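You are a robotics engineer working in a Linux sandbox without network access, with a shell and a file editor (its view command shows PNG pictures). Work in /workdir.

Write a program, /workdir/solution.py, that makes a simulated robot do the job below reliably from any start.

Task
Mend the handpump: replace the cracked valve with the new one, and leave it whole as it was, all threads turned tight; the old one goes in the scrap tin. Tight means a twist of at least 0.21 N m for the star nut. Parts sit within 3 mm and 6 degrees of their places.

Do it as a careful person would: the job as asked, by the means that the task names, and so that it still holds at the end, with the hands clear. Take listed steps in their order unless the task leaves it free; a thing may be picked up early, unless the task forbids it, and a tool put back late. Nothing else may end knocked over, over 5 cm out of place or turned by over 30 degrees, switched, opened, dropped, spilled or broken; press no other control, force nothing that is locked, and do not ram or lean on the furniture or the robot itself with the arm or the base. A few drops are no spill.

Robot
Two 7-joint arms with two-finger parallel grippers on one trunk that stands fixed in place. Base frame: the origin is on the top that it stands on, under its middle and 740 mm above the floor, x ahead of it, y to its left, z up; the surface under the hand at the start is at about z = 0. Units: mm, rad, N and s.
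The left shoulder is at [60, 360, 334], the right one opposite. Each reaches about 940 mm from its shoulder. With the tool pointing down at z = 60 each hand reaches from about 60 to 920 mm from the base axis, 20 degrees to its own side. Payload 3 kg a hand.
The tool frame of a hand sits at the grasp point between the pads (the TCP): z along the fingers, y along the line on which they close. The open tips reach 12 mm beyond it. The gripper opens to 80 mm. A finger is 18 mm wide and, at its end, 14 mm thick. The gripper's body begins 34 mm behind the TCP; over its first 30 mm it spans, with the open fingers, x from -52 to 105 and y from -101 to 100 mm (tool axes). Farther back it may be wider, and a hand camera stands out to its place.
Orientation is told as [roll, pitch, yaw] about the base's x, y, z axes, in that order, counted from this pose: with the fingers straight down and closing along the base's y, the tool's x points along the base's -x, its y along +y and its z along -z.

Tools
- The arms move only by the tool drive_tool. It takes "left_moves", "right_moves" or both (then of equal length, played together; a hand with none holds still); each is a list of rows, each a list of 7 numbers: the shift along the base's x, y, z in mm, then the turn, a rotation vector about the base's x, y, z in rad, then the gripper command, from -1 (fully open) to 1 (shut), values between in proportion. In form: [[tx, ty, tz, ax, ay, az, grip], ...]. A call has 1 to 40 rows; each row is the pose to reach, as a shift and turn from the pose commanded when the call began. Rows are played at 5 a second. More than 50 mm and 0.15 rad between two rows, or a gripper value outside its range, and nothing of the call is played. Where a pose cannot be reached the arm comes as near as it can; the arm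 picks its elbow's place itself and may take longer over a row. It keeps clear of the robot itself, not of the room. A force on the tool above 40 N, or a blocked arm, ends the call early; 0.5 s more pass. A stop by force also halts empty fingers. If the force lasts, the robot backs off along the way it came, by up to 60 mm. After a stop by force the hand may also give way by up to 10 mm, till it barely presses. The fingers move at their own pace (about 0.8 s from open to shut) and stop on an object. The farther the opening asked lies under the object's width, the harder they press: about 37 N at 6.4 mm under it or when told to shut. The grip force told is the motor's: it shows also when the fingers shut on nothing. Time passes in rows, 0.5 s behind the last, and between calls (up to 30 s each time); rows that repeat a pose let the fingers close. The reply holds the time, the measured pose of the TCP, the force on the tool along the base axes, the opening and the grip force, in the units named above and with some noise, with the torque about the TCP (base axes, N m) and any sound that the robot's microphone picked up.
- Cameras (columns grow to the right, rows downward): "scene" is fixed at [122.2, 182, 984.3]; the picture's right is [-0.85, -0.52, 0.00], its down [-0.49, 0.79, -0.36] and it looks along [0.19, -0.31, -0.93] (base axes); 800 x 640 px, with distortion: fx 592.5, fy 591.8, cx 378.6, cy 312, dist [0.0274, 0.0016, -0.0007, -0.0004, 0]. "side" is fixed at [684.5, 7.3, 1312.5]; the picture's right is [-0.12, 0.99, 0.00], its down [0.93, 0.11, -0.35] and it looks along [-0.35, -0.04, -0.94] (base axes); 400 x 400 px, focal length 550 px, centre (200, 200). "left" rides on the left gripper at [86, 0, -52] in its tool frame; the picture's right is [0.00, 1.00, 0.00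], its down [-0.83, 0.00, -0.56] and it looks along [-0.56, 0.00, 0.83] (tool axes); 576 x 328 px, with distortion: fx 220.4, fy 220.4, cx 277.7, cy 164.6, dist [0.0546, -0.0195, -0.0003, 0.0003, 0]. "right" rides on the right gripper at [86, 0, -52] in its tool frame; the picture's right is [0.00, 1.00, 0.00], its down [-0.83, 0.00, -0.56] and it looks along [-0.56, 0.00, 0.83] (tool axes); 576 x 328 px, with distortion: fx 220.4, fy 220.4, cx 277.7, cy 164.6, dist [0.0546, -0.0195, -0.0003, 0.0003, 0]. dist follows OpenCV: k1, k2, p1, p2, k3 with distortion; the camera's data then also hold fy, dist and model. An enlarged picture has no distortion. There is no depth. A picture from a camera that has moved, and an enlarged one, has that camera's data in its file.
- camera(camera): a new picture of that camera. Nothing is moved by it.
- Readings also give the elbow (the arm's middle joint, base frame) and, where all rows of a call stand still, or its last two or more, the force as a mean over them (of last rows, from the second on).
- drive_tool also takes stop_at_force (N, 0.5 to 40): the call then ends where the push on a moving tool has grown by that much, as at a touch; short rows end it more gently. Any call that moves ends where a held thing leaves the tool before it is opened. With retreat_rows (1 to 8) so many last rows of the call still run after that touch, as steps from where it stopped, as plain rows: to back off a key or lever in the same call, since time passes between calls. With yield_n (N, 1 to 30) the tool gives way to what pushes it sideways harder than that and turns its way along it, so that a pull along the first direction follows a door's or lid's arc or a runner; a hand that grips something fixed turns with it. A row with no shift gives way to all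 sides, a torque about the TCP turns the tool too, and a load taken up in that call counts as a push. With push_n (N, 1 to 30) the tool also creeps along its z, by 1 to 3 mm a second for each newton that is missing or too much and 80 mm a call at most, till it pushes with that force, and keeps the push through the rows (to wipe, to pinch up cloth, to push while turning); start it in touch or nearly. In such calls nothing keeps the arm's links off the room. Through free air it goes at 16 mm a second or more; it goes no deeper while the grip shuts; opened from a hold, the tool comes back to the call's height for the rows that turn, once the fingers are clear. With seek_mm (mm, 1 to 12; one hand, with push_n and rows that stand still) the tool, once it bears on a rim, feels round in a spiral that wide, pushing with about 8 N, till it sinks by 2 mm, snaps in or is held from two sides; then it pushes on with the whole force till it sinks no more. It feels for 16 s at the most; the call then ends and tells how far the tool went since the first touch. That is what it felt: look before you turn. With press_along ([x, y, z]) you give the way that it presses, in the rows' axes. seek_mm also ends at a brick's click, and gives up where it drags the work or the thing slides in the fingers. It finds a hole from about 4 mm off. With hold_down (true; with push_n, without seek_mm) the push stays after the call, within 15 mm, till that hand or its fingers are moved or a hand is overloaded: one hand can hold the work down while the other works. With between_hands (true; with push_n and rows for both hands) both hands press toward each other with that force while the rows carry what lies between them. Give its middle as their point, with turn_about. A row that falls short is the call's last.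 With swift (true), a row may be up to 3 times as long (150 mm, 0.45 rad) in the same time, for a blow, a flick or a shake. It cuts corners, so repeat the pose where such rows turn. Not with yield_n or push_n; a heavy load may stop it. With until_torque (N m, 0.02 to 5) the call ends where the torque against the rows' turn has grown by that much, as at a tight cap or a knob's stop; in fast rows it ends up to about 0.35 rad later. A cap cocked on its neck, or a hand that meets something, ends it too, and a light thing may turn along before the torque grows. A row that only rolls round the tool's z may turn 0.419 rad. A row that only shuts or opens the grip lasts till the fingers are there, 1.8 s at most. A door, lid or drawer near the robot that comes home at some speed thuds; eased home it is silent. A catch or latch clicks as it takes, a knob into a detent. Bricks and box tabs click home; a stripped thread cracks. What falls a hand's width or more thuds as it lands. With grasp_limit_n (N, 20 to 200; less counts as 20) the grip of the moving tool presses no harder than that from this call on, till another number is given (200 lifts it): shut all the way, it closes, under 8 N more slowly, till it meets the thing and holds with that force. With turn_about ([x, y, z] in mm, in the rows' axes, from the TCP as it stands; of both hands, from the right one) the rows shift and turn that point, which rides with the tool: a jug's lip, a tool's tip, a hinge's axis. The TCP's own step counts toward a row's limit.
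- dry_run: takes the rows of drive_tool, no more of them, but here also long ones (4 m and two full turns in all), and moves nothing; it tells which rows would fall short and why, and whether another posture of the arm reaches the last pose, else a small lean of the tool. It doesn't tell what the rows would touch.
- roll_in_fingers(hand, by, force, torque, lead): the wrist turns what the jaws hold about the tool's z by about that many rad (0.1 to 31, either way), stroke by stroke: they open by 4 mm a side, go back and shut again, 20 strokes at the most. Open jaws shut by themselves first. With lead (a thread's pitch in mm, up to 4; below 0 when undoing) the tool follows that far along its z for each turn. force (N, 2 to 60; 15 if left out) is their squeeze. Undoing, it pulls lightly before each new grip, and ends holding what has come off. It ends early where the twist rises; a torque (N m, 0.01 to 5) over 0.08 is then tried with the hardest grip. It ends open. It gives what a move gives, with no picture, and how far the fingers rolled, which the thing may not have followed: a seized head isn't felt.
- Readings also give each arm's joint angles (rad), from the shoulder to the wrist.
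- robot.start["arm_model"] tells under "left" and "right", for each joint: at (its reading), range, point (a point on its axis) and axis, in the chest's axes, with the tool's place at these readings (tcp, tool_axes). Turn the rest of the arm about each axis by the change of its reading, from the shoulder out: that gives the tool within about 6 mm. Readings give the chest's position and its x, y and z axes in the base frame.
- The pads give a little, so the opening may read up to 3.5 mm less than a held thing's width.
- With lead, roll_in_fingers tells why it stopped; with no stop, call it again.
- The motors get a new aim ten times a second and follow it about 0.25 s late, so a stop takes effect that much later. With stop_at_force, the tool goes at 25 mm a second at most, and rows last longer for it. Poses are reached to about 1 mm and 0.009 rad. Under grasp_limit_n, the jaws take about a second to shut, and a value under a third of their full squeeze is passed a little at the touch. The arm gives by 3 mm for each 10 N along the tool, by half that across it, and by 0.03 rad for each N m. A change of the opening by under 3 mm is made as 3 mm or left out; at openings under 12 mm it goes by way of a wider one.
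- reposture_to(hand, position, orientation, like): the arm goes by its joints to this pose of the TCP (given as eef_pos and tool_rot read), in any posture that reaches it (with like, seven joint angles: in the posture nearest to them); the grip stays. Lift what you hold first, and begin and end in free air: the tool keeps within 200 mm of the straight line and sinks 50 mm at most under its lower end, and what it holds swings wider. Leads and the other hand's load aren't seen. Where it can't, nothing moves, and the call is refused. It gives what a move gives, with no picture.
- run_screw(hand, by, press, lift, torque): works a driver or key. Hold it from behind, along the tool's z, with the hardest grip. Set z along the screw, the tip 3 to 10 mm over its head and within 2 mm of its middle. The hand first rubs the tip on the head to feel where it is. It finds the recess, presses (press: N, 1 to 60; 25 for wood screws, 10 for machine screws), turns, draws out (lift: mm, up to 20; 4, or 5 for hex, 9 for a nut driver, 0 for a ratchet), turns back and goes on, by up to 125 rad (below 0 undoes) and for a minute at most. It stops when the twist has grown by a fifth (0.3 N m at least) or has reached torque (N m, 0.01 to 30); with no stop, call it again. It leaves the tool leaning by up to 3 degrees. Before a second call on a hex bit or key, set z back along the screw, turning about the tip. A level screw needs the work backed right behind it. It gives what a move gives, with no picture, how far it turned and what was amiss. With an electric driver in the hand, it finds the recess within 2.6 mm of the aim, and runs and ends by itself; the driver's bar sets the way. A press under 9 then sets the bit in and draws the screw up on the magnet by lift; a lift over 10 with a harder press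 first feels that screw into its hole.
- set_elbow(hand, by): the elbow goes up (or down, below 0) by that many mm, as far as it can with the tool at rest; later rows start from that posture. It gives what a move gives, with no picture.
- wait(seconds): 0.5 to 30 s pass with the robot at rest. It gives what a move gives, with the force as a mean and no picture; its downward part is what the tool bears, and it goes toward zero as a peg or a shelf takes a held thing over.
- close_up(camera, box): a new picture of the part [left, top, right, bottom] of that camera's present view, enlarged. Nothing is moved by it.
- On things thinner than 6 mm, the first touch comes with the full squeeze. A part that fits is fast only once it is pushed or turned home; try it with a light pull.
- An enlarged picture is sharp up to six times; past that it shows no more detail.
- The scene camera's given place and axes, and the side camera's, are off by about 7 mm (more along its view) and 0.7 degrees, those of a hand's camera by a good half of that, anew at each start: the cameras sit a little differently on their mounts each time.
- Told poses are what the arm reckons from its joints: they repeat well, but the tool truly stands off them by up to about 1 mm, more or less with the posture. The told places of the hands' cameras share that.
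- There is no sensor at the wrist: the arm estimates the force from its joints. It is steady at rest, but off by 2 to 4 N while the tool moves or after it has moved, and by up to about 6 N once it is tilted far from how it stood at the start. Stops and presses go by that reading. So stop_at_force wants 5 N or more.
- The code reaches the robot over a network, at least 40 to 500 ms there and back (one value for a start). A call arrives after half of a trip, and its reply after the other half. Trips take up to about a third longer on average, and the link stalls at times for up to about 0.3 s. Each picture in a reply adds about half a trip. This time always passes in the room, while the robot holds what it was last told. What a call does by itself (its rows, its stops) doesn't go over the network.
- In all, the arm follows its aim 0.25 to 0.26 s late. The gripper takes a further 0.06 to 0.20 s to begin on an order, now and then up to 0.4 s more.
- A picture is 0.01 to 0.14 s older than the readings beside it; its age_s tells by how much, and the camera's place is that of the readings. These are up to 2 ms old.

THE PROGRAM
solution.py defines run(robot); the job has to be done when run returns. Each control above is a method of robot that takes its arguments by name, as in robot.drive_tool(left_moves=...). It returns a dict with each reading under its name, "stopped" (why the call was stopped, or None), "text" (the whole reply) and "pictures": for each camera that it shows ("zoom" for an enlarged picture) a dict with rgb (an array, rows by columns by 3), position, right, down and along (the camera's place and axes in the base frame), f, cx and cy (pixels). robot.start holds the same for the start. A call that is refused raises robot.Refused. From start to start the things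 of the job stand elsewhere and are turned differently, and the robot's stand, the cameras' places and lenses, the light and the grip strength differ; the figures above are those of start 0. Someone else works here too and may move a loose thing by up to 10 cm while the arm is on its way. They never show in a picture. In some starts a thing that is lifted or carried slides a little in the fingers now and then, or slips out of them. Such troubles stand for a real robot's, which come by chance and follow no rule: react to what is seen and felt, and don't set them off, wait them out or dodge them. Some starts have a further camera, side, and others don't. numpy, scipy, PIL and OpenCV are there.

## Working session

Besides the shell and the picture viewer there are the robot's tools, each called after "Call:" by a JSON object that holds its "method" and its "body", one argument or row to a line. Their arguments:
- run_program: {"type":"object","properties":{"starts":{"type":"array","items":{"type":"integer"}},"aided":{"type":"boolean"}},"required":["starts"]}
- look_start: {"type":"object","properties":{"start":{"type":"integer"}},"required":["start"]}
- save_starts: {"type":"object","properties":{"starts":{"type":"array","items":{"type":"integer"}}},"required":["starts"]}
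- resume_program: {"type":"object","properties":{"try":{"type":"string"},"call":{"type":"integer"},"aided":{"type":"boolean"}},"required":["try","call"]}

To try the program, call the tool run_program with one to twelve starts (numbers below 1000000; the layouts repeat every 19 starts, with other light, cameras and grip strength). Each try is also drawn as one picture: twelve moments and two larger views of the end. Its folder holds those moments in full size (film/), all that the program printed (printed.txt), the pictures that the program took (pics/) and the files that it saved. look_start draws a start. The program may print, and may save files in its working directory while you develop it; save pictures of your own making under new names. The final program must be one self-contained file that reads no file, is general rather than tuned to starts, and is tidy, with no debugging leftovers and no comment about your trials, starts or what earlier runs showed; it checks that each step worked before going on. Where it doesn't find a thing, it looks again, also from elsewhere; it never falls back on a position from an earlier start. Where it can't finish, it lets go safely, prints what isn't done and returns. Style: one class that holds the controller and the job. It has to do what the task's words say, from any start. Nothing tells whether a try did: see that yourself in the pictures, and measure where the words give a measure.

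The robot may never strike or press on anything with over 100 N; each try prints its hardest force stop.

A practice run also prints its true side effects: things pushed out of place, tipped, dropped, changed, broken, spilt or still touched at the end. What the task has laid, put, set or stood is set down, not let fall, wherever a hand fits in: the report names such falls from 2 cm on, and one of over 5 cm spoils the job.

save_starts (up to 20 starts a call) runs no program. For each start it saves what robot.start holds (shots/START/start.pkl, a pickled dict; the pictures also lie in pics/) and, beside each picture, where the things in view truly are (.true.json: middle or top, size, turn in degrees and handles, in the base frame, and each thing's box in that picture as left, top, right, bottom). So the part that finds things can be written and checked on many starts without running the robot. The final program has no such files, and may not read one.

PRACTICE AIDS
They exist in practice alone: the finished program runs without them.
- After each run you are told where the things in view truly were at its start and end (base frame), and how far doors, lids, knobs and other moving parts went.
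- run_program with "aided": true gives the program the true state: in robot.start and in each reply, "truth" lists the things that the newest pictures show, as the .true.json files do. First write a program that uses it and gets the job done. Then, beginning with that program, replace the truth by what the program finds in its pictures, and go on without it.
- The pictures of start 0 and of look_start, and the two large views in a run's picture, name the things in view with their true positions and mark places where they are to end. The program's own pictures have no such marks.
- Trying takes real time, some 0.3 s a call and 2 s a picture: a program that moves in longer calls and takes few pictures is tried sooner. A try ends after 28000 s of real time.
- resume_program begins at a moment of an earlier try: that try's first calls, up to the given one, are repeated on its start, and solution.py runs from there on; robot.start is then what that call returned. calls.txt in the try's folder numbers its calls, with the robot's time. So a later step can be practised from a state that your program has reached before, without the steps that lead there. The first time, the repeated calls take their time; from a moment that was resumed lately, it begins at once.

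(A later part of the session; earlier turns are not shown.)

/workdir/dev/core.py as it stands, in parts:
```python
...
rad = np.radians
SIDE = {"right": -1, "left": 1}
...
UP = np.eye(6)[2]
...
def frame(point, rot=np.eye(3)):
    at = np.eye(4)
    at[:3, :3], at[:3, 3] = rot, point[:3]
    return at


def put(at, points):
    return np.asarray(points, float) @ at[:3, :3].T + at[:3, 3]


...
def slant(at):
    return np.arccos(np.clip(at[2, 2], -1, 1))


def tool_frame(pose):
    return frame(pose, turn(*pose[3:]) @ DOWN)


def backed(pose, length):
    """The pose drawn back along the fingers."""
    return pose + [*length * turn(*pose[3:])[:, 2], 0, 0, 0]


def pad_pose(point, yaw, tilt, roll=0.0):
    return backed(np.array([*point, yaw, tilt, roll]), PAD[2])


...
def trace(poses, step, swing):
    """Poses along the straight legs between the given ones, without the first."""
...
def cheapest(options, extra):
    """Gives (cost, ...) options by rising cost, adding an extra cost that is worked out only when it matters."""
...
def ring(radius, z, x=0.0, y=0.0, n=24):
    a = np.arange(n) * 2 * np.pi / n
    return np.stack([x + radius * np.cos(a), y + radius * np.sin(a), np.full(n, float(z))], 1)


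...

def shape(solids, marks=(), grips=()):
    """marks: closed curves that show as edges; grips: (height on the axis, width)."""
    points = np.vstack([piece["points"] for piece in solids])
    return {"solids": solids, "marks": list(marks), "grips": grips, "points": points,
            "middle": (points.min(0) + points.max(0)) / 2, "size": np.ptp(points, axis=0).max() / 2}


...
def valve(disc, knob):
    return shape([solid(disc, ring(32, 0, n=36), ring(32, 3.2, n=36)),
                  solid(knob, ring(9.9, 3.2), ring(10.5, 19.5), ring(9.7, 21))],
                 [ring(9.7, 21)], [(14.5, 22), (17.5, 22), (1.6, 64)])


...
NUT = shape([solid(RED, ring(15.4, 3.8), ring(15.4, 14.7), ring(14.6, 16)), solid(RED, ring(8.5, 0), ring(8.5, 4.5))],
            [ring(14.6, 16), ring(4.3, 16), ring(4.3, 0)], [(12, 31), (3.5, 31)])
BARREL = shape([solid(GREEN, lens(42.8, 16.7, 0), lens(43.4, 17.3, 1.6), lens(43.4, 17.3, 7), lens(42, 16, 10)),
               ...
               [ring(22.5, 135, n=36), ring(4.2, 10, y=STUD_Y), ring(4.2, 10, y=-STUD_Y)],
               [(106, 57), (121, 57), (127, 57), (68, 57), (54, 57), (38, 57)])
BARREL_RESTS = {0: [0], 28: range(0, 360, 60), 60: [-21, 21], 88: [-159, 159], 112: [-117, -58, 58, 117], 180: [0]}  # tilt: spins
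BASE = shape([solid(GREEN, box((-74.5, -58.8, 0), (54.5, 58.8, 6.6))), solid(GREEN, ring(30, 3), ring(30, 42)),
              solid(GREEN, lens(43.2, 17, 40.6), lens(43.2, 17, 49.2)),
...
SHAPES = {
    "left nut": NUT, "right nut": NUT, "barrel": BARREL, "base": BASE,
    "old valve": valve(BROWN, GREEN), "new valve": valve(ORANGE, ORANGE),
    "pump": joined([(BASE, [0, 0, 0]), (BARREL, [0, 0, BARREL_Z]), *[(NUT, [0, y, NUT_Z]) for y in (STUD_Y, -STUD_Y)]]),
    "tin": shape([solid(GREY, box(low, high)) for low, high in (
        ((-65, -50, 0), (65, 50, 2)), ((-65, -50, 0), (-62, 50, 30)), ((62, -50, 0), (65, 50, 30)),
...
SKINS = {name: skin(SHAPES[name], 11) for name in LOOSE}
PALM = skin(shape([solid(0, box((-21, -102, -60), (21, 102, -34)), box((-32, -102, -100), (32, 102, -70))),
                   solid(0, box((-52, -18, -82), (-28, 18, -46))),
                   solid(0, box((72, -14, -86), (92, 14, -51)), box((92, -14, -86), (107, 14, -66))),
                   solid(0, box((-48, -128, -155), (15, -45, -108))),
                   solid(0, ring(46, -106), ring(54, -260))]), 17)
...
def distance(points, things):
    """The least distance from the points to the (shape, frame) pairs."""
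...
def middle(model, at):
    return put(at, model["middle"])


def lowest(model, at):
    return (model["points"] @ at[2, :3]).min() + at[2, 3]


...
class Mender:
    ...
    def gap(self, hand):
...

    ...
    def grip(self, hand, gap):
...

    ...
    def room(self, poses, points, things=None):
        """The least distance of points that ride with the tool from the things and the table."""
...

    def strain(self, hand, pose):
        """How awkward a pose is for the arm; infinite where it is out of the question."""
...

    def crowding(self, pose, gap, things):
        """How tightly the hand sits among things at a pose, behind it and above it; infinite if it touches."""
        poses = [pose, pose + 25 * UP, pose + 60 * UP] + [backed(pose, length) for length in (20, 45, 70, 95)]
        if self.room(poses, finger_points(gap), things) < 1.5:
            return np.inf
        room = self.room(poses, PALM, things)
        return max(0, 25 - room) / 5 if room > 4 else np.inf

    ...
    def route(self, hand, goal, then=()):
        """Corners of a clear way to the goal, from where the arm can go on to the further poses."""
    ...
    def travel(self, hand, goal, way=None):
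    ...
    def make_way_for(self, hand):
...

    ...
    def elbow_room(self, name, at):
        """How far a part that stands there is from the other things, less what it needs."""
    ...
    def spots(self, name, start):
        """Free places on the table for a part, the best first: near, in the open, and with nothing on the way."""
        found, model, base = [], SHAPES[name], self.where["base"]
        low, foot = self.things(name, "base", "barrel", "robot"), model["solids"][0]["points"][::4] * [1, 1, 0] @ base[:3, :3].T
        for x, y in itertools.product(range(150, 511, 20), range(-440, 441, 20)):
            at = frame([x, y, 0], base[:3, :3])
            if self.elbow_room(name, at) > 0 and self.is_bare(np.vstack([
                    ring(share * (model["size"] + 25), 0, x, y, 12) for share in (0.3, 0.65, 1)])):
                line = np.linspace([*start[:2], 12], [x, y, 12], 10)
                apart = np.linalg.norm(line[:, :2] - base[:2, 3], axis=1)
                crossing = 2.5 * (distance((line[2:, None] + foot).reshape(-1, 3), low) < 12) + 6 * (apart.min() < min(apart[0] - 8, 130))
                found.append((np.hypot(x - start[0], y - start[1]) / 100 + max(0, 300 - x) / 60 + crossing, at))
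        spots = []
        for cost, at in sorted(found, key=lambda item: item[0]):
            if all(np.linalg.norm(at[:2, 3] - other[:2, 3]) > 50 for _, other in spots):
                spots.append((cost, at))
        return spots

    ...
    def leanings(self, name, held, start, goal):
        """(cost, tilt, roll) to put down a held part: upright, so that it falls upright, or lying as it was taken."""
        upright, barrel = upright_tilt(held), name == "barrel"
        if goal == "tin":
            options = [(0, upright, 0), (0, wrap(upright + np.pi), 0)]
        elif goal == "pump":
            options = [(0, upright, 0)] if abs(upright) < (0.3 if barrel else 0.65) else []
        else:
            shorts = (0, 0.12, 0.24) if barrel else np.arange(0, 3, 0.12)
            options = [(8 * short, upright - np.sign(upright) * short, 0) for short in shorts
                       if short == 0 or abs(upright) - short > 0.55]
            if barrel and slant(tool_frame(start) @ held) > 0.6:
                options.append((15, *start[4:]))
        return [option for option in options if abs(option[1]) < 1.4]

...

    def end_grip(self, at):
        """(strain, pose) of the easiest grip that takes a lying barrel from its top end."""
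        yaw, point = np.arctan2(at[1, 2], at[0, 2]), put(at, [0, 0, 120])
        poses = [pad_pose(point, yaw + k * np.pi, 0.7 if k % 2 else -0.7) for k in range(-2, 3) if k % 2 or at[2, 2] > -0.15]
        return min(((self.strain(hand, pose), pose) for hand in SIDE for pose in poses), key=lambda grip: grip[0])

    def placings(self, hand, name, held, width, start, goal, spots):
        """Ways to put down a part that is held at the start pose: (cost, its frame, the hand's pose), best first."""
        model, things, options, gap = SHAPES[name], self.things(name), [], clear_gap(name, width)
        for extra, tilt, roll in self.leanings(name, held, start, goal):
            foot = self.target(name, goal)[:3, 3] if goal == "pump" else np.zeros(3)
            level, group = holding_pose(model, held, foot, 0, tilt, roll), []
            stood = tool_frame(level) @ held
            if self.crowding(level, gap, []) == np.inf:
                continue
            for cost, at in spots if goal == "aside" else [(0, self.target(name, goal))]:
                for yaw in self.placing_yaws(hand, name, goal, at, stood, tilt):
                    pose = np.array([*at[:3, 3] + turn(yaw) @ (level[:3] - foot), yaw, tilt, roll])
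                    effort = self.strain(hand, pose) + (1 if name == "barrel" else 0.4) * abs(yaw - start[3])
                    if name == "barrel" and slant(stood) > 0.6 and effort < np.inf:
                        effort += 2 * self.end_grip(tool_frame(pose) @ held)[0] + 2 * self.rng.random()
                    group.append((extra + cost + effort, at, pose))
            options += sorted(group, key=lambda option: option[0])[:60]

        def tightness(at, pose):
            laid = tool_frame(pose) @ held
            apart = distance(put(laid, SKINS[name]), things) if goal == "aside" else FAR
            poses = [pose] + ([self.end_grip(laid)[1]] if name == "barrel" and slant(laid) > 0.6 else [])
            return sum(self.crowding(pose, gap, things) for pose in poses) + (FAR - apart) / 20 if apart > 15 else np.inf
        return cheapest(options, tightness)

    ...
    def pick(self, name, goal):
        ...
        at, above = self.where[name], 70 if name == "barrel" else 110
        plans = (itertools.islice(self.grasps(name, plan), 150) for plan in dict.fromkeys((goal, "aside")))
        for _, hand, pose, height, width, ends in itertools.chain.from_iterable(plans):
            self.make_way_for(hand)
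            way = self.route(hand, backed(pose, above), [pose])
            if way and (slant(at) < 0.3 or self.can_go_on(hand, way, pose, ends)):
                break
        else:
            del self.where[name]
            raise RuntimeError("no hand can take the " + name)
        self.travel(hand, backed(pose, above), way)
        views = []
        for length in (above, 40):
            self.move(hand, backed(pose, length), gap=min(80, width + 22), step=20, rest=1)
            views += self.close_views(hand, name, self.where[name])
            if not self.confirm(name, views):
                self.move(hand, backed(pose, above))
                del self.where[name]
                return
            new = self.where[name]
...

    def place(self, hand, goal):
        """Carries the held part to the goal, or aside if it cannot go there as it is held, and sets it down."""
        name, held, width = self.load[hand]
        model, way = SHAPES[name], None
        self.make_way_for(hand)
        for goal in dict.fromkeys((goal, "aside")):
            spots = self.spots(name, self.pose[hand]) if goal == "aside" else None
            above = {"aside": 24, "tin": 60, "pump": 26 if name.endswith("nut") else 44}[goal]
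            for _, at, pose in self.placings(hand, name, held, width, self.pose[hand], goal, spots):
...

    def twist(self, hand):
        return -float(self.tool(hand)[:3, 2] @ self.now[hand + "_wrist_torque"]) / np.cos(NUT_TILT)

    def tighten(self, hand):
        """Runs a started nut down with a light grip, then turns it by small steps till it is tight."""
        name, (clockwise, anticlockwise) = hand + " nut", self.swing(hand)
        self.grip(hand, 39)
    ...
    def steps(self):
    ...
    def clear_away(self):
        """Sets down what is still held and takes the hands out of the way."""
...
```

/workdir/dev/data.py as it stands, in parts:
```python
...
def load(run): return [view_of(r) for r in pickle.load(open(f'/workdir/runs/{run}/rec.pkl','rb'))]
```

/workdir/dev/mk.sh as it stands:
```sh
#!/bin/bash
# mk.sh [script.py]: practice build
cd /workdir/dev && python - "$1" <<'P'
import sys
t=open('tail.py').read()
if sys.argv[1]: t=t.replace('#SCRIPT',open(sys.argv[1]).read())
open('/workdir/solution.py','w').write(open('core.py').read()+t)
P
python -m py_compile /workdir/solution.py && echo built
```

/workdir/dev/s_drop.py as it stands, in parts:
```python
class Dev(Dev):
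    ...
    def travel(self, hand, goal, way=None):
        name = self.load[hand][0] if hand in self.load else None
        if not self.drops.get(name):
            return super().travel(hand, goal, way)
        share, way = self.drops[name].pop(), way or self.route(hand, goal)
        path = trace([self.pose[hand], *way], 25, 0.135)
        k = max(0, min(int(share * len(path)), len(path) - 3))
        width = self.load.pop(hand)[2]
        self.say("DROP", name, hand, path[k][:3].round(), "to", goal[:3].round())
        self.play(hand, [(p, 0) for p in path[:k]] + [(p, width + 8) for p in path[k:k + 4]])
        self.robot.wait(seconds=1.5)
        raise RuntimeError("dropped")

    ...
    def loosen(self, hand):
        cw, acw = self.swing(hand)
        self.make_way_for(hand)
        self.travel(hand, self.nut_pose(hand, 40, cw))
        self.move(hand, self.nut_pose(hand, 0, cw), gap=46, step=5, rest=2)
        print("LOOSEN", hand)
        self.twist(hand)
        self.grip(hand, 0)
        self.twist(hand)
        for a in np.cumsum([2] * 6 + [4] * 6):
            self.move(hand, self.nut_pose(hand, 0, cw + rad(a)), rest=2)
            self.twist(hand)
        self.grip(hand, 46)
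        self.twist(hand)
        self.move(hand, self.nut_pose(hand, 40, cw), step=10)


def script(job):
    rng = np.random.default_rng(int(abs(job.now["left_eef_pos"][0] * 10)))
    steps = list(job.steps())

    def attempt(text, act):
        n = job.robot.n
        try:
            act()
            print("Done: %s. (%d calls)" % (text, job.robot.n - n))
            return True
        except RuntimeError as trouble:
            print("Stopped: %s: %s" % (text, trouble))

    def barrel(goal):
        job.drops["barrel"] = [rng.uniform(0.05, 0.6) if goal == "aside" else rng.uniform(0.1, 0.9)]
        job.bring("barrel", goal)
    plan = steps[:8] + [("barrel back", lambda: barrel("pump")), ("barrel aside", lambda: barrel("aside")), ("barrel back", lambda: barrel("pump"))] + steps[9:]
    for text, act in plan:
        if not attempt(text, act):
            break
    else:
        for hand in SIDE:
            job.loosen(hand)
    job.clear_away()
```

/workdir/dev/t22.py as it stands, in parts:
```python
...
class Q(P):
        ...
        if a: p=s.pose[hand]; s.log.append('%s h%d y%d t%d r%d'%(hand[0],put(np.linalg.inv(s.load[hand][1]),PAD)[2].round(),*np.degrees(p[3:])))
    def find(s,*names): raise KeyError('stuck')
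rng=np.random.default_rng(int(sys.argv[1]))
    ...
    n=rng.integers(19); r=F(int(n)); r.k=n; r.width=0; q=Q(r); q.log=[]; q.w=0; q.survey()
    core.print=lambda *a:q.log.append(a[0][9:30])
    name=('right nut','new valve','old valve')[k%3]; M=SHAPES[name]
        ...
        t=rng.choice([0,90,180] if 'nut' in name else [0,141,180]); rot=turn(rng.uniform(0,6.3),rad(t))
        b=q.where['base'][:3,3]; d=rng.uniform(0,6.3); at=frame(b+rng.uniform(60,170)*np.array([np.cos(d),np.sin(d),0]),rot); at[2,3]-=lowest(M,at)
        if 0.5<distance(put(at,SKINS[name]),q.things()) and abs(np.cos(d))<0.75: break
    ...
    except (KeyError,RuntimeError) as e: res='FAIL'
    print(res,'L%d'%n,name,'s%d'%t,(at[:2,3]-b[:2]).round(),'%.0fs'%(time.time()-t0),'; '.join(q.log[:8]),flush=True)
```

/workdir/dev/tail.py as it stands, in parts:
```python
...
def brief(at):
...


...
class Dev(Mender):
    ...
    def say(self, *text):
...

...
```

```bash
cd /workdir/dev; python3 - <<'E'
s=open('core.py').read()
def rep(a,b,n=1):
    global s
    assert s.count(a)==n,(s.count(a),a)
    s=s.replace(a,b)
rep('''            options = [(8 * short, upright - np.sign(upright) * short, 0) for short in shorts
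                       if short == 0 or abs(upright) - short > 0.55]
''','''            tips = NUT_TIPS if name.endswith("nut") else VALVE_TIPS
            options = [(8 * short + 12 * np.searchsorted(tips, short), upright - np.sign(upright) * short, 0)
                       for short in shorts if short == 0 or abs(upright) - short > 0.55]
''')
rep('''BASE = shape(''','''NUT_TIPS, VALVE_TIPS = (0.9, 2.05), (1.25, 2.8)     # the tilts beyond which they fall the other way
BASE = shape(''')
rep('''        else:
            del self.where[name]
            raise RuntimeError("no hand can take the " + name)
''','''        else:
            self.push_out(name, self.where.pop(name))
            raise RuntimeError("no hand could take the %s where it lay" % name)
''')
rep('''    def place(self, hand, goal):''','''    def pushes(self, name, at):
        """Ways to push a part toward the open with the shut fingertips, best first: (cost, hand, first pose, last pose)."""
        model, points, things, options = SHAPES[name], put(at, SKINS[name]), self.things(), []
        centre = middle(model, at) * [1, 1, 0] + [0, 0, lowest(model, at) + 14]
        for way in ring(1, 0, n=16):
            rooms = [distance(points + length * way, things) for length in (0, 8, 20, 50)]
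            if min(rooms) < min(rooms[0], 0) - 1.5:
                continue
            after = frame(50 * way) @ at
            cost = max(0, 20 - self.elbow_room(name, after)) / 6 + max(0, 300 - after[0, 3]) / 60
            rear = centre + (((points - centre) @ way).min() - 22) * way
            for side, yaw, tilt in itertools.product((-10, 0, 10), range(-255, 256, 15), (0, 20, 33, -30, -45)):
                pose = pad_pose(rear + side * np.cross(UP[:3], way), rad(yaw), rad(tilt))
                options += [(cost + abs(side) / 5 + self.strain(hand, pose), hand, pose, pose + [*70 * way, 0, 0, 0]) for hand in SIDE]

        def tightness(hand, first, last):
            cost = self.crowding(first, 4, things + [(model, at)], 0)
            return cost if cost == np.inf else cost + sum(self.crowding(pose, 4, things, 0) for pose in np.linspace(first, last, 4)[1:])
        return cheapest(options, tightness)

    def push_out(self, name, at):
        """Pushes a part that lies on the table away from what hems it in."""
        for _, hand, first, last in itertools.islice(self.pushes(name, at), 100 * (lowest(SHAPES[name], at) < 12)):
            self.where[name] = at
            self.make_way_for(hand)
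            way = self.route(hand, backed(first, 70), [first, last])
            if way:
                self.travel(hand, backed(first, 70), way)
            del self.where[name]
            if way:
                self.grip(hand, 4)
                self.move(hand, first, last, step=5, stop_at_force=15)
                self.move(hand, backed(self.pose[hand], 70), step=10)
                return

    def place(self, hand, goal):''')
rep('''    def crowding(self, pose, gap, things):
        """How tightly the hand sits among things at a pose, behind it and above it; infinite if it touches."""
        poses = [pose, pose + 25 * UP, pose + 60 * UP] + [backed(pose, length) for length in (20, 45, 70, 95)]''',
'''    def crowding(self, pose, gap, things, rise=60):
        """How tightly the hand sits among things at a pose, behind it and above it; infinite if it touches."""
        poses = [pose + height * UP for height in {0, 0.4 * rise, rise}] + [backed(pose, length) for length in (20, 45, 70, 95)]''')
open('core.py','w').write(s)
t=open('t22.py').read()
t=t.replace('''    def find(s,*names): raise KeyError('stuck')''','''    def push_out(s,name,at):
        s.pushed=None; t=time.time(); super().push_out(name,at); s.log.append('push %.0fs'%(time.time()-t))
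    def pushes(s,name,at):
        for o in super().pushes(name,at):
            yield o
            s.pushed=None
    def move(s,hand,*poses,**kw):
        if len(poses)==2 and s.opening[hand]==4:
            d=(poses[1]-poses[0])[:3]*50/70; s.pushed=frame(d)@s.last; s.log.append('%s y%d t%d by %d %d'%(hand[0],*np.degrees(poses[0][3:5]),*d[:2]))
        return super().move(hand,*poses,**kw)
    def pick(s,name,goal): s.last=s.where[name]; return super().pick(name,goal)
    def find(s,*names):
        if getattr(s,'pushed',None) is None: raise KeyError('stuck')
        s.where[names[0]],s.pushed=s.pushed,None''')
t=t.replace("rng.uniform(60,170)","rng.uniform(60,float(sys.argv[3]))").replace("q.log[:8]","q.log[:11]").replace("a[0][9:30]","a[0][9:16]")
open('t22.py','w').write(t)
E
export OMP_NUM_THREADS=1; (timeout 570 python3 t22.py 1 18 170 > /tmp/a.txt 2>&1 &  timeout 570 python3 t22.py 3 18 110 > /tmp/b.txt 2>&1; wait); cat /tmp/a.txt /tmp/b.txt | grep -v "OK.* [0-5]s" | cut -c1-250
```

```text
OK L8 right nut s90 [101. 130.] 10s l h12 y-16 t0 r0; put 390 440 t-41 s48; r h12 y90 t25 r0
FAIL L6 right nut s180 [25. 85.] 54s r y90 t-29 by 50 0; push 14s; no hand; r y90 t-29 by 50 0; push 19s; no hand; push 10s; no hand
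FAIL L11 right nut s90 [  2. -76.] 7s push 4s; no hand
OK L10 new valve s180 [ 20. -79.] 36s l h2 y-38 t-22 r0; put 179 -134 t33 s123; l h2 y-150 t-29 r0; put 200 -134 t42 s68; l h14 y-120 t0 r0; put 278 49 t0 s0
OK L7 right nut s180 [ 28. 127.] 27s l h3 y-63 t22 r0; put 497 300 t-40 s116; l h12 y0 t7 r0; put 490 300 t-34 s48; r h12 y135 t25 r0
OK L16 new valve s180 [66. 92.] 31s l h2 y-12 t7 r0; put 295 270 t-48 s123; l h2 y-71 t22 r-9; put 310 267 t-50 s68; r h14 y119 t0 r0; put 328 0 t0 s0
OK L16 right nut s90 [-56. 124.] 14s r h12 y135 t0 r0; put 170 40 t-41 s48; r h12 y255 t25 r0
OK L3 new valve s180 [-60. -89.] 66s r h2 y171 t-37 r0; put 201 -20 t32 s110; l h2 y11 t14 r9; put 196 -31 t-58 s68; l h14 y-165 t0 r0; put 378 100 t0 s0
FAIL L16 right nut s180 [70. 73.] 59s l h4 y-3 t-22 r0; put 506 385 t33 s123; l h12 y-59 t7 r0; put 510 379 t35 s61; l h12 y-59 t7 r0; put 510 379 t35 s61; l h12 y-59 t7 r0; put 510 379 t35 s61; l h12 y-59 t7 r0; put 510 379 t35 s61; l h12 y-59 t7 r0
OK L14 new valve s141 [-37.  87.] 29s r h2 y114 t0 r9; put 236 191 t-52 s89; r h2 y48 t29 r-9; put 236 190 t-50 s61; r h14 y105 t0 r0; put 328 49 t0 s0
OK L0 new valve s180 [24. 88.] 28s l h2 y-128 t29 r0; put 503 368 t-53 s96; l h2 y-120 t29 r0; put 503 369 t-49 s61; l h14 y-45 t0 r0; put 378 -49 t0 s0
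OK L15 right nut s90 [-27. 100.] 7s l h12 y-107 t29 r0; put 309 280 t-39 s20; r h12 y180 t25 r0
FAIL L2 new valve s180 [52. 95.] 117s l h2 y-127 t29 r0; put 501 406 t-53 s96; l h2 y41 t-22 r9; put 520 405 t-47 s116; l h2 y41 t-14 r9; put 520 406 t-46 s110; l h2 y41 t-14 r9; put 520 406 t-46 s110; l h2 y41 t-14 r9; put 520 406 t-46 s110; l h2 y4
OK L9 right nut s90 [19. 85.] 6s l h12 y-104 t29 r0; put 230 159 t-32 s27; r h12 y180 t25 r0
OK L18 new valve s180 [-33. -71.] 28s l h2 y-146 t-14 r0; put 298 -375 t34 s130; r h2 y41 t14 r9; put 316 -368 t-58 s68; l h14 y-120 t0 r0; put 278 50 t0 s0
FAIL L8 new valve s141 [ 19. -84.] 7s push 5s; no hand
OK L3 new valve s141 [-60.  75.] 27s r h2 y152 t14 r9; put 201 -53 t-58 s68; l h14 y-60 t0 r0; put 378 100 t0 s0
FAIL L12 old valve s141 [-20. 102.] 13s push 10s; no hand
OK L8 right nut s90 [44. 79.] 8s l h12 y15 t-22 r0; put 410 360 t33 s34; r h12 y45 t25 r0
```

```bash
cd /workdir/dev; python3 - <<'E'
s=open('core.py').read()
def rep(a,b,n=1):
    global s
    assert s.count(a)==n,(s.count(a),a)
    s=s.replace(a,b)
rep('''def shape(solids, marks=(), grips=()):
    """marks: closed curves that show as edges; grips: (height on the axis, width)."""''',
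'''def shape(solids, marks=(), grips=(), tips=()):
    """marks: closed curves that show as edges; grips: (height on the axis, width); tips: slants at which it tips over."""''')
rep('"grips": grips, "points": points,','"grips": grips, "tips": tips, "points": points,')
rep('(17.5, 22), (1.6, 64)])','(17.5, 22), (1.6, 64)], (1.25, 2.8))')
rep('[(12, 31), (3.5, 31)])','[(12, 31), (3.5, 31)], (0.9, 2.05))')
rep('(54, 57), (38, 57)])','(54, 57), (38, 57)], (0.6,))')
rep('NUT_TIPS, VALVE_TIPS = (0.9, 2.05), (1.25, 2.8)     # the tilts beyond which they fall the other way\n','')
rep('''            tips = NUT_TIPS if name.endswith("nut") else VALVE_TIPS
''','')
rep('np.searchsorted(tips, short)','np.searchsorted(SHAPES[name]["tips"], short)')
rep('''    def end_grip(self, at):
        """(strain, pose) of the easiest grip that takes a lying barrel from its top end."""
        yaw, point = np.arctan2(at[1, 2], at[0, 2]), put(at, [0, 0, 120])
        poses = [pad_pose(point, yaw + k * np.pi, 0.7 if k % 2 else -0.7) for k in range(-2, 3) if k % 2 or at[2, 2] > -0.15]
''','''    def end_grip(self, name, at):
        """(strain, pose) of the easiest grip that takes a lying part from its top end."""
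        point, tilt = (put(at, [0, 0, 120]), 0.7) if name == "barrel" else ([*at[:2, 3], 18], 0.55)
        poses = [pad_pose(point, np.arctan2(at[1, 2], at[0, 2]) + k * np.pi, tilt if k % 2 else -tilt)
                 for k in range(-2, 3) if k % 2 or at[2, 2] > -0.15 or name != "barrel"]
''')
rep('''                    if name == "barrel" and slant(stood) > 0.6 and effort < np.inf:
                        effort += 2 * self.end_grip(tool_frame(pose) @ held)[0] + 2 * self.rng.random()
''','''                    if goal == "aside" and slant(stood) > model["tips"][0] and effort < np.inf:
                        effort += 2 * self.end_grip(name, tool_frame(pose) @ held)[0] + 2 * self.rng.random()
''')
rep('''[self.end_grip(laid)[1]] if name == "barrel" and slant(laid) > 0.6 else [])''','''[self.end_grip(name, laid)[1]] if goal == "aside" and slant(laid) > model["tips"][0] else [])''')
rep('''            rear = centre + (((points - centre) @ way).min() - 22) * way
            for side, yaw, tilt in itertools.product((-10, 0, 10), range(-255, 256, 15), (0, 20, 33, -30, -45)):
                pose = pad_pose(rear + side * np.cross(UP[:3], way), rad(yaw), rad(tilt))
                options += [(cost + abs(side) / 5 + self.strain(hand, pose), hand, pose, pose + [*70 * way, 0, 0, 0]) for hand in SIDE]
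''','''            rear, across = centre + (((points - centre) @ way).min() - 22) * way, np.cross(UP[:3], way)
            half = np.ptp(points @ across) / 2
            for side, yaw, tilt in itertools.product((-0.8, 0, 0.8), range(-255, 256, 15), (0, 20, 33, -30, -45)):
                pose = pad_pose(rear + side * half * across, rad(yaw), rad(tilt))
                options += [(cost + 3 * abs(side) + self.strain(hand, pose), hand, pose, pose + [*70 * way, 0, 0, 0]) for hand in SIDE]
''')
open('core.py','w').write(s)
E
export OMP_NUM_THREADS=1; (timeout 570 python3 t22.py 1 18 170 > /tmp/a.txt 2>&1 &  timeout 570 python3 t22.py 3 18 110 > /tmp/b.txt 2>&1; wait); cat /tmp/a.txt /tmp/b.txt | grep -v "OK.* [0-9]s" | cut -c1-210; wc -l /tmp/a.txt /tmp/b.txt
```

```text
OK L8 right nut s90 [101. 130.] 19s l h12 y-16 t0 r0; put 390 440 t-41 s48; r h12 y90 t25 r0
FAIL L6 right nut s180 [25. 85.] 50s r y90 t-29 by 50 0; push 12s; no hand; r y90 t-29 by 50 0; push 17s; no hand; push 10s; no hand
FAIL L11 right nut s90 [  2. -76.] 7s push 4s; no hand
OK L10 new valve s180 [ 20. -79.] 40s r h2 y126 t22 r0; put 410 -452 t-47 s110; r h2 y78 t-37 r9; put 410 -451 t35 s68; r h14 y89 t0 r0; put 278 50 t0 s0
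OK L7 right nut s180 [ 28. 127.] 37s l h3 y-63 t22 r0; put 493 306 t-40 s116; l h12 y-120 t-37 r0; put 490 298 t31 s20; r h12 y135 t25 r0
OK L16 new valve s180 [66. 92.] 60s l h2 y2 t-22 r0; put 384 449 t33 s123; l h2 y-60 t-37 r0; put 390 451 t34 s68; l h14 y-30 t0 r0; put 328 0 t0 s0
OK L16 right nut s90 [-56. 124.] 28s r h12 y135 t0 r0; put 170 40 t-41 s48; r h12 y255 t25 r0
OK L3 new valve s180 [-60. -89.] 167s l h2 y6 t22 r0; put 230 7 t-47 s110; r h2 y89 t-37 r0; put 179 34 t34 s68; r h14 y165 t0 r0; put 378 100 t0 s0
FAIL L16 right nut s180 [70. 73.] 53s l h4 y-3 t-22 r0; put 386 425 t33 s123; l h12 y-59 t-29 r0; put 430 381 t32 s27; l h12 y-45 t0 r0; put 470 420 t0 s0; l h12 y-45 t0 r0; put 470 419 t0 s0; l h12 y-45 t0 r0;
OK L14 new valve s141 [-37.  87.] 42s r h2 y114 t0 r9; put 496 -428 t-45 s96; r h2 y59 t29 r0; put 496 -429 t-49 s61; r h14 y90 t0 r0; put 328 50 t0 s0
OK L0 new valve s180 [24. 88.] 69s l h2 y-128 t29 r0; put 490 427 t-46 s103; l h2 y-101 t22 r-9; put 490 427 t-50 s68; l h14 y-30 t0 r0; put 378 -50 t0 s0
OK L2 new valve s180 [52. 95.] 80s l h2 y-127 t29 r0; put 459 -286 t-46 s103; r h2 y29 t-37 r0; put 470 -291 t34 s68; r h14 y59 t0 r0; put 279 50 t0 s0
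OK L18 new valve s180 [-33. -71.] 33s l h2 y-146 t-14 r0; put 440 -320 t34 s130; r h2 y0 t-37 r0; put 450 -331 t34 s68; r h14 y89 t0 r0; put 278 50 t0 s0
OK L3 new valve s141 [-60.  75.] 56s r h2 y152 t14 r9; put 201 -53 t-58 s68; l h14 y-60 t0 r0; put 378 100 t0 s0
FAIL L12 old valve s141 [-20. 102.] 13s push 10s; no hand
FAIL L4 new valve s141 [60. 68.] 8s push 5s; no hand
  18 /tmp/a.txt
  18 /tmp/b.txt
  36 total
```

```bash
cd /workdir/dev; python3 - <<'E'
s=open('core.py').read()
def rep(a,b,n=1):
    global s
    assert s.count(a)==n,(s.count(a),a)
    s=s.replace(a,b)
rep('''                found.append((np.hypot(x - start[0], y - start[1]) / 100 + max(0, 300 - x) / 60 + crossing, at))
''','''                astray = max(0, -y * SIDE.get(name.split()[0], 0) - 100) / 20
                found.append((np.hypot(x - start[0], y - start[1]) / 100 + max(0, 300 - x) / 60 + crossing + astray, at))
''')
open('core.py','w').write(s)
d=open('s_drop.py').read()
d=d[:d.index('def script(job):')]
d=d.replace('''        path = trace([self.pose[hand], *way], 25, 0.135)
''','''        if share < 0:
            for x, y, yaw, tilt in itertools.product((350, 300, 400), (330, 280, 400), (60, 90, 120, 30), (-80, 80)):
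                pose = np.array([x, y * SIDE[hand], 80 if tilt < 0 else 115, -SIDE[hand] * rad(yaw), rad(tilt), 0])
                if self.room([pose * (1 - UP) + 20 * UP], ring(70, 0), self.things()) < -50 or distance(ring(60, 10, *pose[:2]), self.things()) < 15 or self.room([pose], PALM) < 5:
                    continue
                far = self.route(hand, pose)
                if far:
                    super().travel(hand, pose, far)
                    self.say("DROP flip", name, hand, pose[:3].round())
                    self.grip(hand, self.load.pop(hand)[2] + 14)
                    self.robot.wait(seconds=2.5)
                    raise RuntimeError("dropped")
            share = 0.5
        path = trace([self.pose[hand], *way], 25, 0.135)
''')
d=d.replace('''    def twist(self, hand):
        print("\\n  TW", hand, "gap %.1f" % self.gap(hand), "yaw %.1f/%.1f" % (np.degrees(self.now[hand + "_tool_rot"][2]), np.degrees(self.pose[hand][3])),
              self.now[hand + "_wrist_torque"], self.now[hand + "_wrist_force"], self.now[hand + "_finger_force"], end=" ")
        return super().twist(hand)
''','''    def push_out(self, name, at):
        self.say("PUSH", name, brief(at))
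        return super().push_out(name, at)
''').replace('np.cumsum([2] * 6 + [4] * 6)','np.cumsum([4] * 12)')
open('s_base.py','w').write(d)
open('s_small.py','w').write(d+'''
def script(job):
    rng = np.random.default_rng(int(abs(job.now["left_eef_pos"][0] * 10)))
    u = rng.uniform
    drops = {"laying the right": ("right nut", [u(0, 0.7)]), "laying the left": ("left nut", [-1]), "putting the cracked": ("old valve", [u(0.1, 0.9)]),
             "seating": ("new valve", [u(0.5, 1), -1]), "starting the right": ("right nut", [u(0.2, 1)]), "starting the left": ("left nut", [u(0.7, 1)])}
    for text, act in job.steps():
        n = job.robot.n
        for key, (name, shares) in drops.items():
            if text.startswith(key):
                job.drops[name] = shares
        try:
            act()
            print("Done: %s. (%d calls)" % (text, job.robot.n - n))
        except RuntimeError as trouble:
            print("Stopped: %s: %s" % (text, trouble))
            break
    for hand in SIDE:
        if hand + " nut" in job.threaded and not job.load:
            job.loosen(hand)
            print()
    job.clear_away()
''')
E
export OMP_NUM_THREADS=1; timeout 500 python3 t6.py 7 9 12 14 | grep -v "^r \|^l " | cut -c1-200; ./mk.sh s_small.py; cat ds.py
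```

```text
===== 7
  grasps new valve pump 0.1s 0.8 r [387. 225.  20.] [105.   0.   0.] 14.5
cpu 6 robot 463
===== 9
  grasps new valve pump 0.1s 0.7 r [336. 233.  20.] [105.   0.   0.] 14.5
cpu 7 robot 468
===== 12
  grasps new valve pump 0.5s 1.5 l [382. -82.  20.] [-60.   0.   0.] 14.5
cpu 7 robot 464
===== 14
  grasps new valve pump 0.5s 1.5 l [335. -74.  20.] [-90.   0.   0.] 14.5
cpu 8 robot 467
built
# ds.py RUNPREFIX: story of each drop test
import sys,glob,re
for d in sorted(sum((glob.glob(f'/workdir/runs/{p}*') for p in sys.argv[1:]),[]),key=lambda s:int(s.split('start')[-1])):
    out=[]
    for l in open(d+'/printed.txt'):
        l=re.sub(r' +',' ',l.strip()); n=re.match(r'#(\d+)',l); n='#'+n.group(1) if n else ''; k=None
        if 'DROP' in l: k='\n  %s DROP %s'%(n,l.split('DROP ')[1].split(' [')[0])
        elif ' exact ' in l and 'Done: finding' in ''.join(seen): k='%s(%s %s sh%s T%s)'%(n,l.split('exact ')[1][:5],re.search(r' s[\d.]+',l).group(0)[1:],re.search(r'share ([\d.]+)',l).group(1),l.split('tilt ')[-1][:3] if 'tilt' in l else '?')
        elif re.search('Trouble|Stopped|Error|While clearing',l) and 'dropped' not in l: k=l[l.find('Trouble')+9 if 'Trouble' in l else 0:][:70]
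        elif 'confirm' in l and 'False' in l: k=n+' unconfirmed'
        elif 'Done:' in l and re.search('barrel (back|aside)|tight',l): k='OK'+l[l.rfind('('):]
        elif ' stop: ' in l and 'touch' not in l and 'it sank' not in l: k=n+' '+l.split('): ')[-1][:45]
        seen=(seen if out or 'seen' in dir() else [])
        if l.startswith('#1 '): seen=[]
        if 'Done: finding' in l: seen=[l]
        if k and (not out or out[-1]!=k): out.append(k)
    print('==',d.split('/')[-1],' '.join(out)[:int(__import__('os').environ.get('W',900))])
```

Call:
{"method": "run_program", "body": {
  "starts": [2002,2003,2004,2006,2007,2008,2009,2014,2015,2017,2019,2020],
  "aided": true
}}

```text
start 2002: the program ran to its end; ended at 1144 s after 579 calls; force stops 0; side effects: none; picture: runs/025_start2002/film.png
truly, at the start (base frame, mm): new valve middle [387.0, 225.0, 11.0], turned 63.0 degrees; pump barrel middle [358.0, -50.0, 122.0], turned -90.0 degrees; star nut middle [378.0, 22.0, 72.0], turned -90.0 degrees; star nut middle [378.0, -122.0, 72.0], turned -90.0 degrees; cracked valve middle [378.0, -50.0, 61.0], turned -90.0 degrees; pump scrap top [276.0, -214.0, 4.0], turned 167.0 degrees; leaflet middle [603.0, -82.0, 133.0], turned -85.0 degrees; scrap tin middle [276.0, -214.0, 15.0], turned 167.0 degrees; twine spool middle [698.0, 490.0, 36.0], turned -90.0 degrees
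truly, at the end (base frame, mm):

start 2003: the program ran to its end; ended at 633 s after 299 calls; force stops 0; side effects: none; picture: runs/025_start2003/film.png
truly, at the start (base frame, mm): new valve middle [247.0, 265.0, 11.0], turned 166.0 degrees; pump barrel middle [309.0, 100.0, 122.0], turned -90.0 degrees; star nut middle [328.0, 172.0, 72.0], turned -90.0 degrees; star nut middle [328.0, 28.0, 72.0], turned -90.0 degrees; pump scrap top [302.0, -85.0, 4.0], turned -75.0 degrees; leaflet middle [576.0, 148.0, 133.0], turned -95.0 degrees; scrap tin middle [302.0, -85.0, 15.0], turned -75.0 degrees
truly, at the end (base frame, mm): new valve middle [247.0, 265.0, 11.0], turned 166.0 degrees; pump barrel middle [309.0, 100.0, 122.0], turned -90.0 degrees; star nut middle [328.0, 172.0, 72.0], turned -42.0 degrees; star nut middle [337.0, 19.0, 8.0], turned 104.0 degrees; pump scrap top [302.0, -85.0, 4.0], turned -75.0 degrees; clay pot middle [628.0, -460.0, 43.0], turned -90.0 degrees; twine spool middle [648.0, 640.0, 36.0], turned -90.0 degrees

start 2004: the program ran to its end; ended at 532 s after 181 calls; force stops 0; side effects: none; picture: runs/025_start2004/film.png
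truly, at the start (base frame, mm): new valve middle [336.0, 233.0, 11.0], turned 161.0 degrees; pump barrel middle [358.0, 0.0, 122.0], turned -90.0 degrees; star nut middle [378.0, 72.0, 72.0], turned -90.0 degrees; star nut middle [378.0, -72.0, 72.0], turned -90.0 degrees; cracked valve middle [378.0, 0.0, 61.0], turned -90.0 degrees; pump scrap top [316.0, -182.0, 4.0], turned -99.0 degrees; leaflet middle [587.0, 10.0, 133.0], turned -96.0 degrees; twine spool middle [698.0, 540.0, 36.0], turned -90.0 degrees; clay pot middle [678.0, -560.0, 43.0], turned -90.0 degrees
truly, at the end (base frame, mm): new valve middle [336.0, 233.0, 11.0], turned 161.0 degrees; pump barrel middle [358.0, 0.0, 122.0], turned -90.0 degrees; star nut middle [378.0, 72.0, 72.0], turned -42.0 degrees; star nut middle [445.0, -106.0, 16.0], turned 180.0 degrees; cracked valve middle [378.0, 0.0, 61.0], turned -90.0 degrees; pump scrap top [316.0, -182.0, 4.0], turned -99.0 degrees; clay pot middle [678.0, -560.0, 43.0], turned -90.0 degrees; twine spool middle [698.0, 540.0, 36.0], turned -90.0 degrees

start 2006: the program ran to its end; ended at 511 s after 292 calls; force stops 0; side effects: none; picture: runs/025_start2006/film.png
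truly, at the start (base frame, mm): new valve middle [287.0, 167.0, 11.0], turned -10.0 degrees; pump barrel middle [358.0, 50.0, 122.0], turned -90.0 degrees; star nut middle [378.0, 122.0, 72.0], turned -90.0 degrees; star nut middle [378.0, -22.0, 72.0], turned -90.0 degrees; cracked valve middle [378.0, 50.0, 61.0], turned -90.0 degrees; pump scrap top [291.0, -135.0, 4.0], turned -77.0 degrees; leaflet middle [600.0, -6.0, 133.0], turned -95.0 degrees; scrap tin middle [291.0, -135.0, 15.0], turned -77.0 degrees
truly, at the end (base frame, mm): new valve middle [287.0, 167.0, 11.0], turned -10.0 degrees; pump barrel middle [359.0, 50.0, 122.0], turned -90.0 degrees; star nut middle [378.0, 122.0, 72.0], turned -42.0 degrees; star nut middle [384.0, -74.0, 8.0], turned -105.0 degrees; cracked valve middle [378.0, 50.0, 61.0], turned -90.0 degrees; pump scrap top [291.0, -135.0, 4.0], turned -77.0 degrees; clay pot middle [678.0, -510.0, 43.0], turned -90.0 degrees; twine spool middle [698.0, 590.0, 36.0], turned -90.0 degrees

start 2007: the program ran to its end; ended at 2584 s after 1191 calls; force stops 3, the hardest at 94 N; side effects: none; picture: runs/025_start2007/film.png
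truly, at the start (base frame, mm): new valve middle [382.0, -82.0, 11.0], turned -156.0 degrees; pump barrel middle [359.0, 50.0, 122.0], turned -90.0 degrees; star nut middle [378.0, 122.0, 72.0], turned -90.0 degrees; star nut middle [378.0, -22.0, 72.0], turned -90.0 degrees; cracked valve middle [378.0, 50.0, 61.0], turned -90.0 degrees; pump scrap top [244.0, -157.0, 4.0], turned -89.0 degrees; leaflet middle [591.0, -35.0, 133.0], turned -77.0 degrees; clay pot middle [678.0, -510.0, 43.0], turned -90.0 degrees
truly, at the end (base frame, mm): new valve middle [377.0, 50.0, 61.0], turned -110.0 degrees; pump barrel middle [358.0, 51.0, 122.0], turned -90.0 degrees; star nut middle [378.0, -22.0, 72.0], turned -149.0 degrees; star nut middle [369.0, -200.0, 8.0], turned -20.0 degrees; cracked valve middle [245.0, -156.0, 15.0], turned -84.0 degrees; pump scrap top [244.0, -157.0, 4.0], turned -89.0 degrees; clay pot middle [678.0, -510.0, 43.0], turned -90.0 degrees; twine spool middle [698.0, 590.0, 36.0], turned -90.0 degrees

start 2008: the program ran to its end; ended at 493 s after 210 calls; force stops 0; side effects: none; picture: runs/025_start2008/film.png
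truly, at the start (base frame, mm): new valve middle [357.0, 215.0, 11.0], turned 57.0 degrees; pump barrel middle [358.0, 50.0, 122.0], turned -90.0 degrees; star nut middle [378.0, 122.0, 72.0], turned -90.0 degrees; star nut middle [378.0, -22.0, 72.0], turned -90.0 degrees; cracked valve middle [378.0, 50.0, 61.0], turned -90.0 degrees; pump scrap top [203.0, -228.0, 4.0], turned -128.0 degrees; leaflet middle [599.0, -59.0, 133.0], turned -93.0 degrees; twine spool middle [698.0, 590.0, 36.0], turned -90.0 degrees
truly, at the end (base frame, mm): new valve middle [357.0, 215.0, 11.0], turned 57.0 degrees; pump barrel middle [358.0, 50.0, 122.0], turned -90.0 degrees; star nut middle [378.0, 122.0, 72.0], turned -90.0 degrees; star nut middle [427.0, -444.0, 15.0], turned -33.0 degrees; cracked valve middle [378.0, 50.0, 61.0], turned -90.0 degrees; pump scrap top [203.0, -228.0, 4.0], turned -128.0 degrees; clay pot middle [678.0, -510.0, 43.0], turned -90.0 degrees; twine spool middle [698.0, 590.0, 36.0], turned -90.0 degrees

start 2009: the program ran to its end; ended at 1086 s after 419 calls; force stops 0; side effects: none; picture: runs/025_start2009/film.png
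truly, at the start (base frame, mm): new valve middle [335.0, -74.0, 11.0], turned -180.0 degrees; pump barrel middle [309.0, 50.0, 122.0], turned -90.0 degrees; star nut middle [328.0, 122.0, 72.0], turned -90.0 degrees; star nut middle [328.0, -22.0, 72.0], turned -90.0 degrees; cracked valve middle [328.0, 50.0, 61.0], turned -90.0 degrees; pump scrap top [214.0, -232.0, 4.0], turned -51.0 degrees; leaflet middle [524.0, 173.0, 133.0], turned -83.0 degrees; clay pot middle [628.0, -510.0, 43.0], turned -90.0 degrees; scrap tin middle [214.0, -232.0, 15.0], turned -51.0 degrees
truly, at the end (base frame, mm): new valve middle [335.0, -74.0, 11.0], turned -180.0 degrees; pump barrel middle [308.0, 51.0, 122.0], turned -90.0 degrees; star nut middle [284.0, 244.0, 8.0], turned 115.0 degrees; star nut middle [410.0, -161.0, 8.0], turned -57.0 degrees; cracked valve middle [328.0, 50.0, 61.0], turned -90.0 degrees; pump scrap top [214.0, -232.0, 4.0], turned -51.0 degrees; clay pot middle [628.0, -510.0, 43.0], turned -90.0 degrees; twine spool middle [648.0, 590.0, 36.0], turned -90.0 degrees; leaflet middle [524.0, 173.0, 133.0], turned -83.0 degrees

start 2014: the program ran to its end; ended at 1269 s after 731 calls; force stops 0; side effects: none; picture: runs/025_start2014/film.png
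truly, at the start (base frame, mm): new valve middle [228.0, 130.0, 11.0], turned -91.0 degrees; pump barrel middle [358.0, -50.0, 122.0], turned -90.0 degrees; star nut middle [378.0, 22.0, 72.0], turned -90.0 degrees; star nut middle [378.0, -122.0, 72.0], turned -90.0 degrees; pump scrap top [314.0, -205.0, 4.0], turned 117.0 degrees; leaflet middle [615.0, -1.0, 133.0], turned -90.0 degrees; clay pot middle [678.0, -610.0, 43.0], turned -90.0 degrees; scrap tin middle [314.0, -205.0, 15.0], turned 117.0 degrees
truly, at the end (base frame, mm): new valve middle [387.0, -383.0, 11.0], turned -87.0 degrees; pump barrel middle [391.0, 181.0, 68.0], turned -90.0 degrees; star nut middle [327.0, 375.0, 8.0], turned -29.0 degrees; star nut middle [506.0, -428.0, 8.0], turned -131.0 degrees; cracked valve middle [316.0, -206.0, 15.0], turned -108.0 degrees; pump scrap top [314.0, -205.0, 4.0], turned 117.0 degrees; clay pot middle [678.0, -610.0, 43.0], turned -90.0 degrees; twine spool middle [698.0, 490.0, 36.0], turned -90.0 degrees

start 2015: the program ran to its end; ended at 559 s after 294 calls; force stops 0; side effects: none; picture: runs/025_start2015/film.png
truly, at the start (base frame, mm): new valve middle [275.0, 189.0, 11.0], turned 95.0 degrees; pump barrel middle [258.0, 50.0, 122.0], turned -90.0 degrees; star nut middle [278.0, 122.0, 72.0], turned -90.0 degrees; star nut middle [278.0, -22.0, 72.0], turned -90.0 degrees; pump scrap top [251.0, -158.0, 4.0], turned -3.0 degrees; leaflet middle [542.0, -10.0, 133.0], turned -85.0 degrees; clay pot middle [578.0, -510.0, 43.0], turned -90.0 degrees; twine spool middle [598.0, 590.0, 36.0], turned -90.0 degrees; scrap tin middle [251.0, -158.0, 15.0], turned -3.0 degrees
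truly, at the end (base frame, mm): new valve middle [275.0, 189.0, 11.0], turned 95.0 degrees; pump barrel middle [259.0, 50.0, 122.0], turned -90.0 degrees; star nut middle [278.0, 122.0, 72.0], turned -41.0 degrees; star nut middle [280.0, -71.0, 8.0], turned -65.0 degrees; pump scrap top [250.0, -160.0, 4.0], turned -3.0 degrees; clay pot middle [578.0, -510.0, 43.0], turned -90.0 degrees; twine spool middle [598.0, 590.0, 36.0], turned -90.0 degrees

start 2017: the program ran to its end; ended at 1889 s after 1372 calls; force stops 0; side effects: none; picture: runs/025_start2017/film.png
truly, at the start (base frame, mm): new valve middle [209.0, 155.0, 11.0], turned 101.0 degrees; pump barrel middle [358.0, 100.0, 122.0], turned -90.0 degrees; star nut middle [378.0, 172.0, 72.0], turned -90.0 degrees; star nut middle [378.0, 28.0, 72.0], turned -90.0 degrees; pump scrap top [373.0, -108.0, 4.0], turned 34.0 degrees; leaflet middle [655.0, -31.0, 133.0], turned -95.0 degrees; scrap tin middle [373.0, -108.0, 15.0], turned 34.0 degrees
truly, at the end (base frame, mm): new valve middle [378.0, 99.0, 61.0], turned 65.0 degrees; pump barrel middle [359.0, 100.0, 122.0], turned -90.0 degrees; star nut middle [378.0, 172.0, 72.0], turned -164.0 degrees; star nut middle [378.0, 28.0, 72.0], turned 2.0 degrees; cracked valve middle [373.0, -108.0, 15.0], turned -97.0 degrees; pump scrap top [373.0, -108.0, 4.0], turned 34.0 degrees; clay pot middle [678.0, -460.0, 43.0], turned -90.0 degrees

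start 2019: the program ran to its end; ended at 1310 s after 659 calls; force stops 0; side effects: pump flap old was dropped, not set down; picture: runs/025_start2019/film.png
truly, at the start (base frame, mm): new valve middle [284.0, 216.0, 11.0], turned -25.0 degrees; pump barrel middle [308.0, 0.0, 122.0], turned -90.0 degrees; star nut middle [328.0, 72.0, 72.0], turned -90.0 degrees; star nut middle [328.0, -72.0, 72.0], turned -90.0 degrees; cracked valve middle [328.0, 0.0, 61.0], turned -90.0 degrees; pump scrap top [379.0, -169.0, 4.0], turned -66.0 degrees; leaflet middle [578.0, -112.0, 133.0], turned -93.0 degrees; scrap tin middle [379.0, -169.0, 15.0], turned -66.0 degrees; twine spool middle [648.0, 540.0, 36.0], turned -90.0 degrees
truly, at the end (base frame, mm): new valve middle [328.0, 0.0, 61.0], turned -82.0 degrees; pump barrel middle [309.0, -1.0, 122.0], turned -90.0 degrees; star nut middle [328.0, 72.0, 72.0], turned 104.0 degrees; star nut middle [328.0, -72.0, 72.0], turned 92.0 degrees; cracked valve middle [375.0, -140.0, 15.0], turned -91.0 degrees; pump scrap top [379.0, -169.0, 4.0], turned -66.0 degrees; clay pot middle [628.0, -560.0, 43.0], turned -90.0 degrees; twine spool middle [648.0, 540.0, 36.0], turned -90.0 degrees

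start 2020: the program ran to its end; ended at 978 s after 454 calls; force stops 0; side effects: none; picture: runs/025_start2020/film.png
truly, at the start (base frame, mm): new valve middle [195.0, 169.0, 11.0], turned 12.0 degrees; pump barrel middle [258.0, 0.0, 122.0], turned -90.0 degrees; star nut middle [278.0, 72.0, 72.0], turned -90.0 degrees; star nut middle [278.0, -72.0, 72.0], turned -90.0 degrees; cracked valve middle [278.0, 0.0, 61.0], turned -90.0 degrees; pump scrap top [268.0, -186.0, 4.0], turned 174.0 degrees; leaflet middle [490.0, -115.0, 133.0], turned -80.0 degrees; twine spool middle [598.0, 540.0, 36.0], turned -90.0 degrees; scrap tin middle [268.0, -186.0, 15.0], turned 174.0 degrees; clay pot middle [578.0, -560.0, 43.0], turned -90.0 degrees
truly, at the end (base frame, mm): new valve middle [195.0, 169.0, 11.0], turned 12.0 degrees; pump barrel middle [258.0, 0.0, 122.0], turned -90.0 degrees; star nut middle [493.0, 348.0, 8.0], turned 120.0 degrees; star nut middle [529.0, 237.0, 8.0], turned -73.0 degrees; cracked valve middle [278.0, 0.0, 61.0], turned -90.0 degrees; pump scrap top [268.0, -185.0, 4.0], turned 175.0 degrees; clay pot middle [578.0, -560.0, 43.0], turned -90.0 degrees; twine spool middle [598.0, 540.0, 36.0], turned -90.0 degrees
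```

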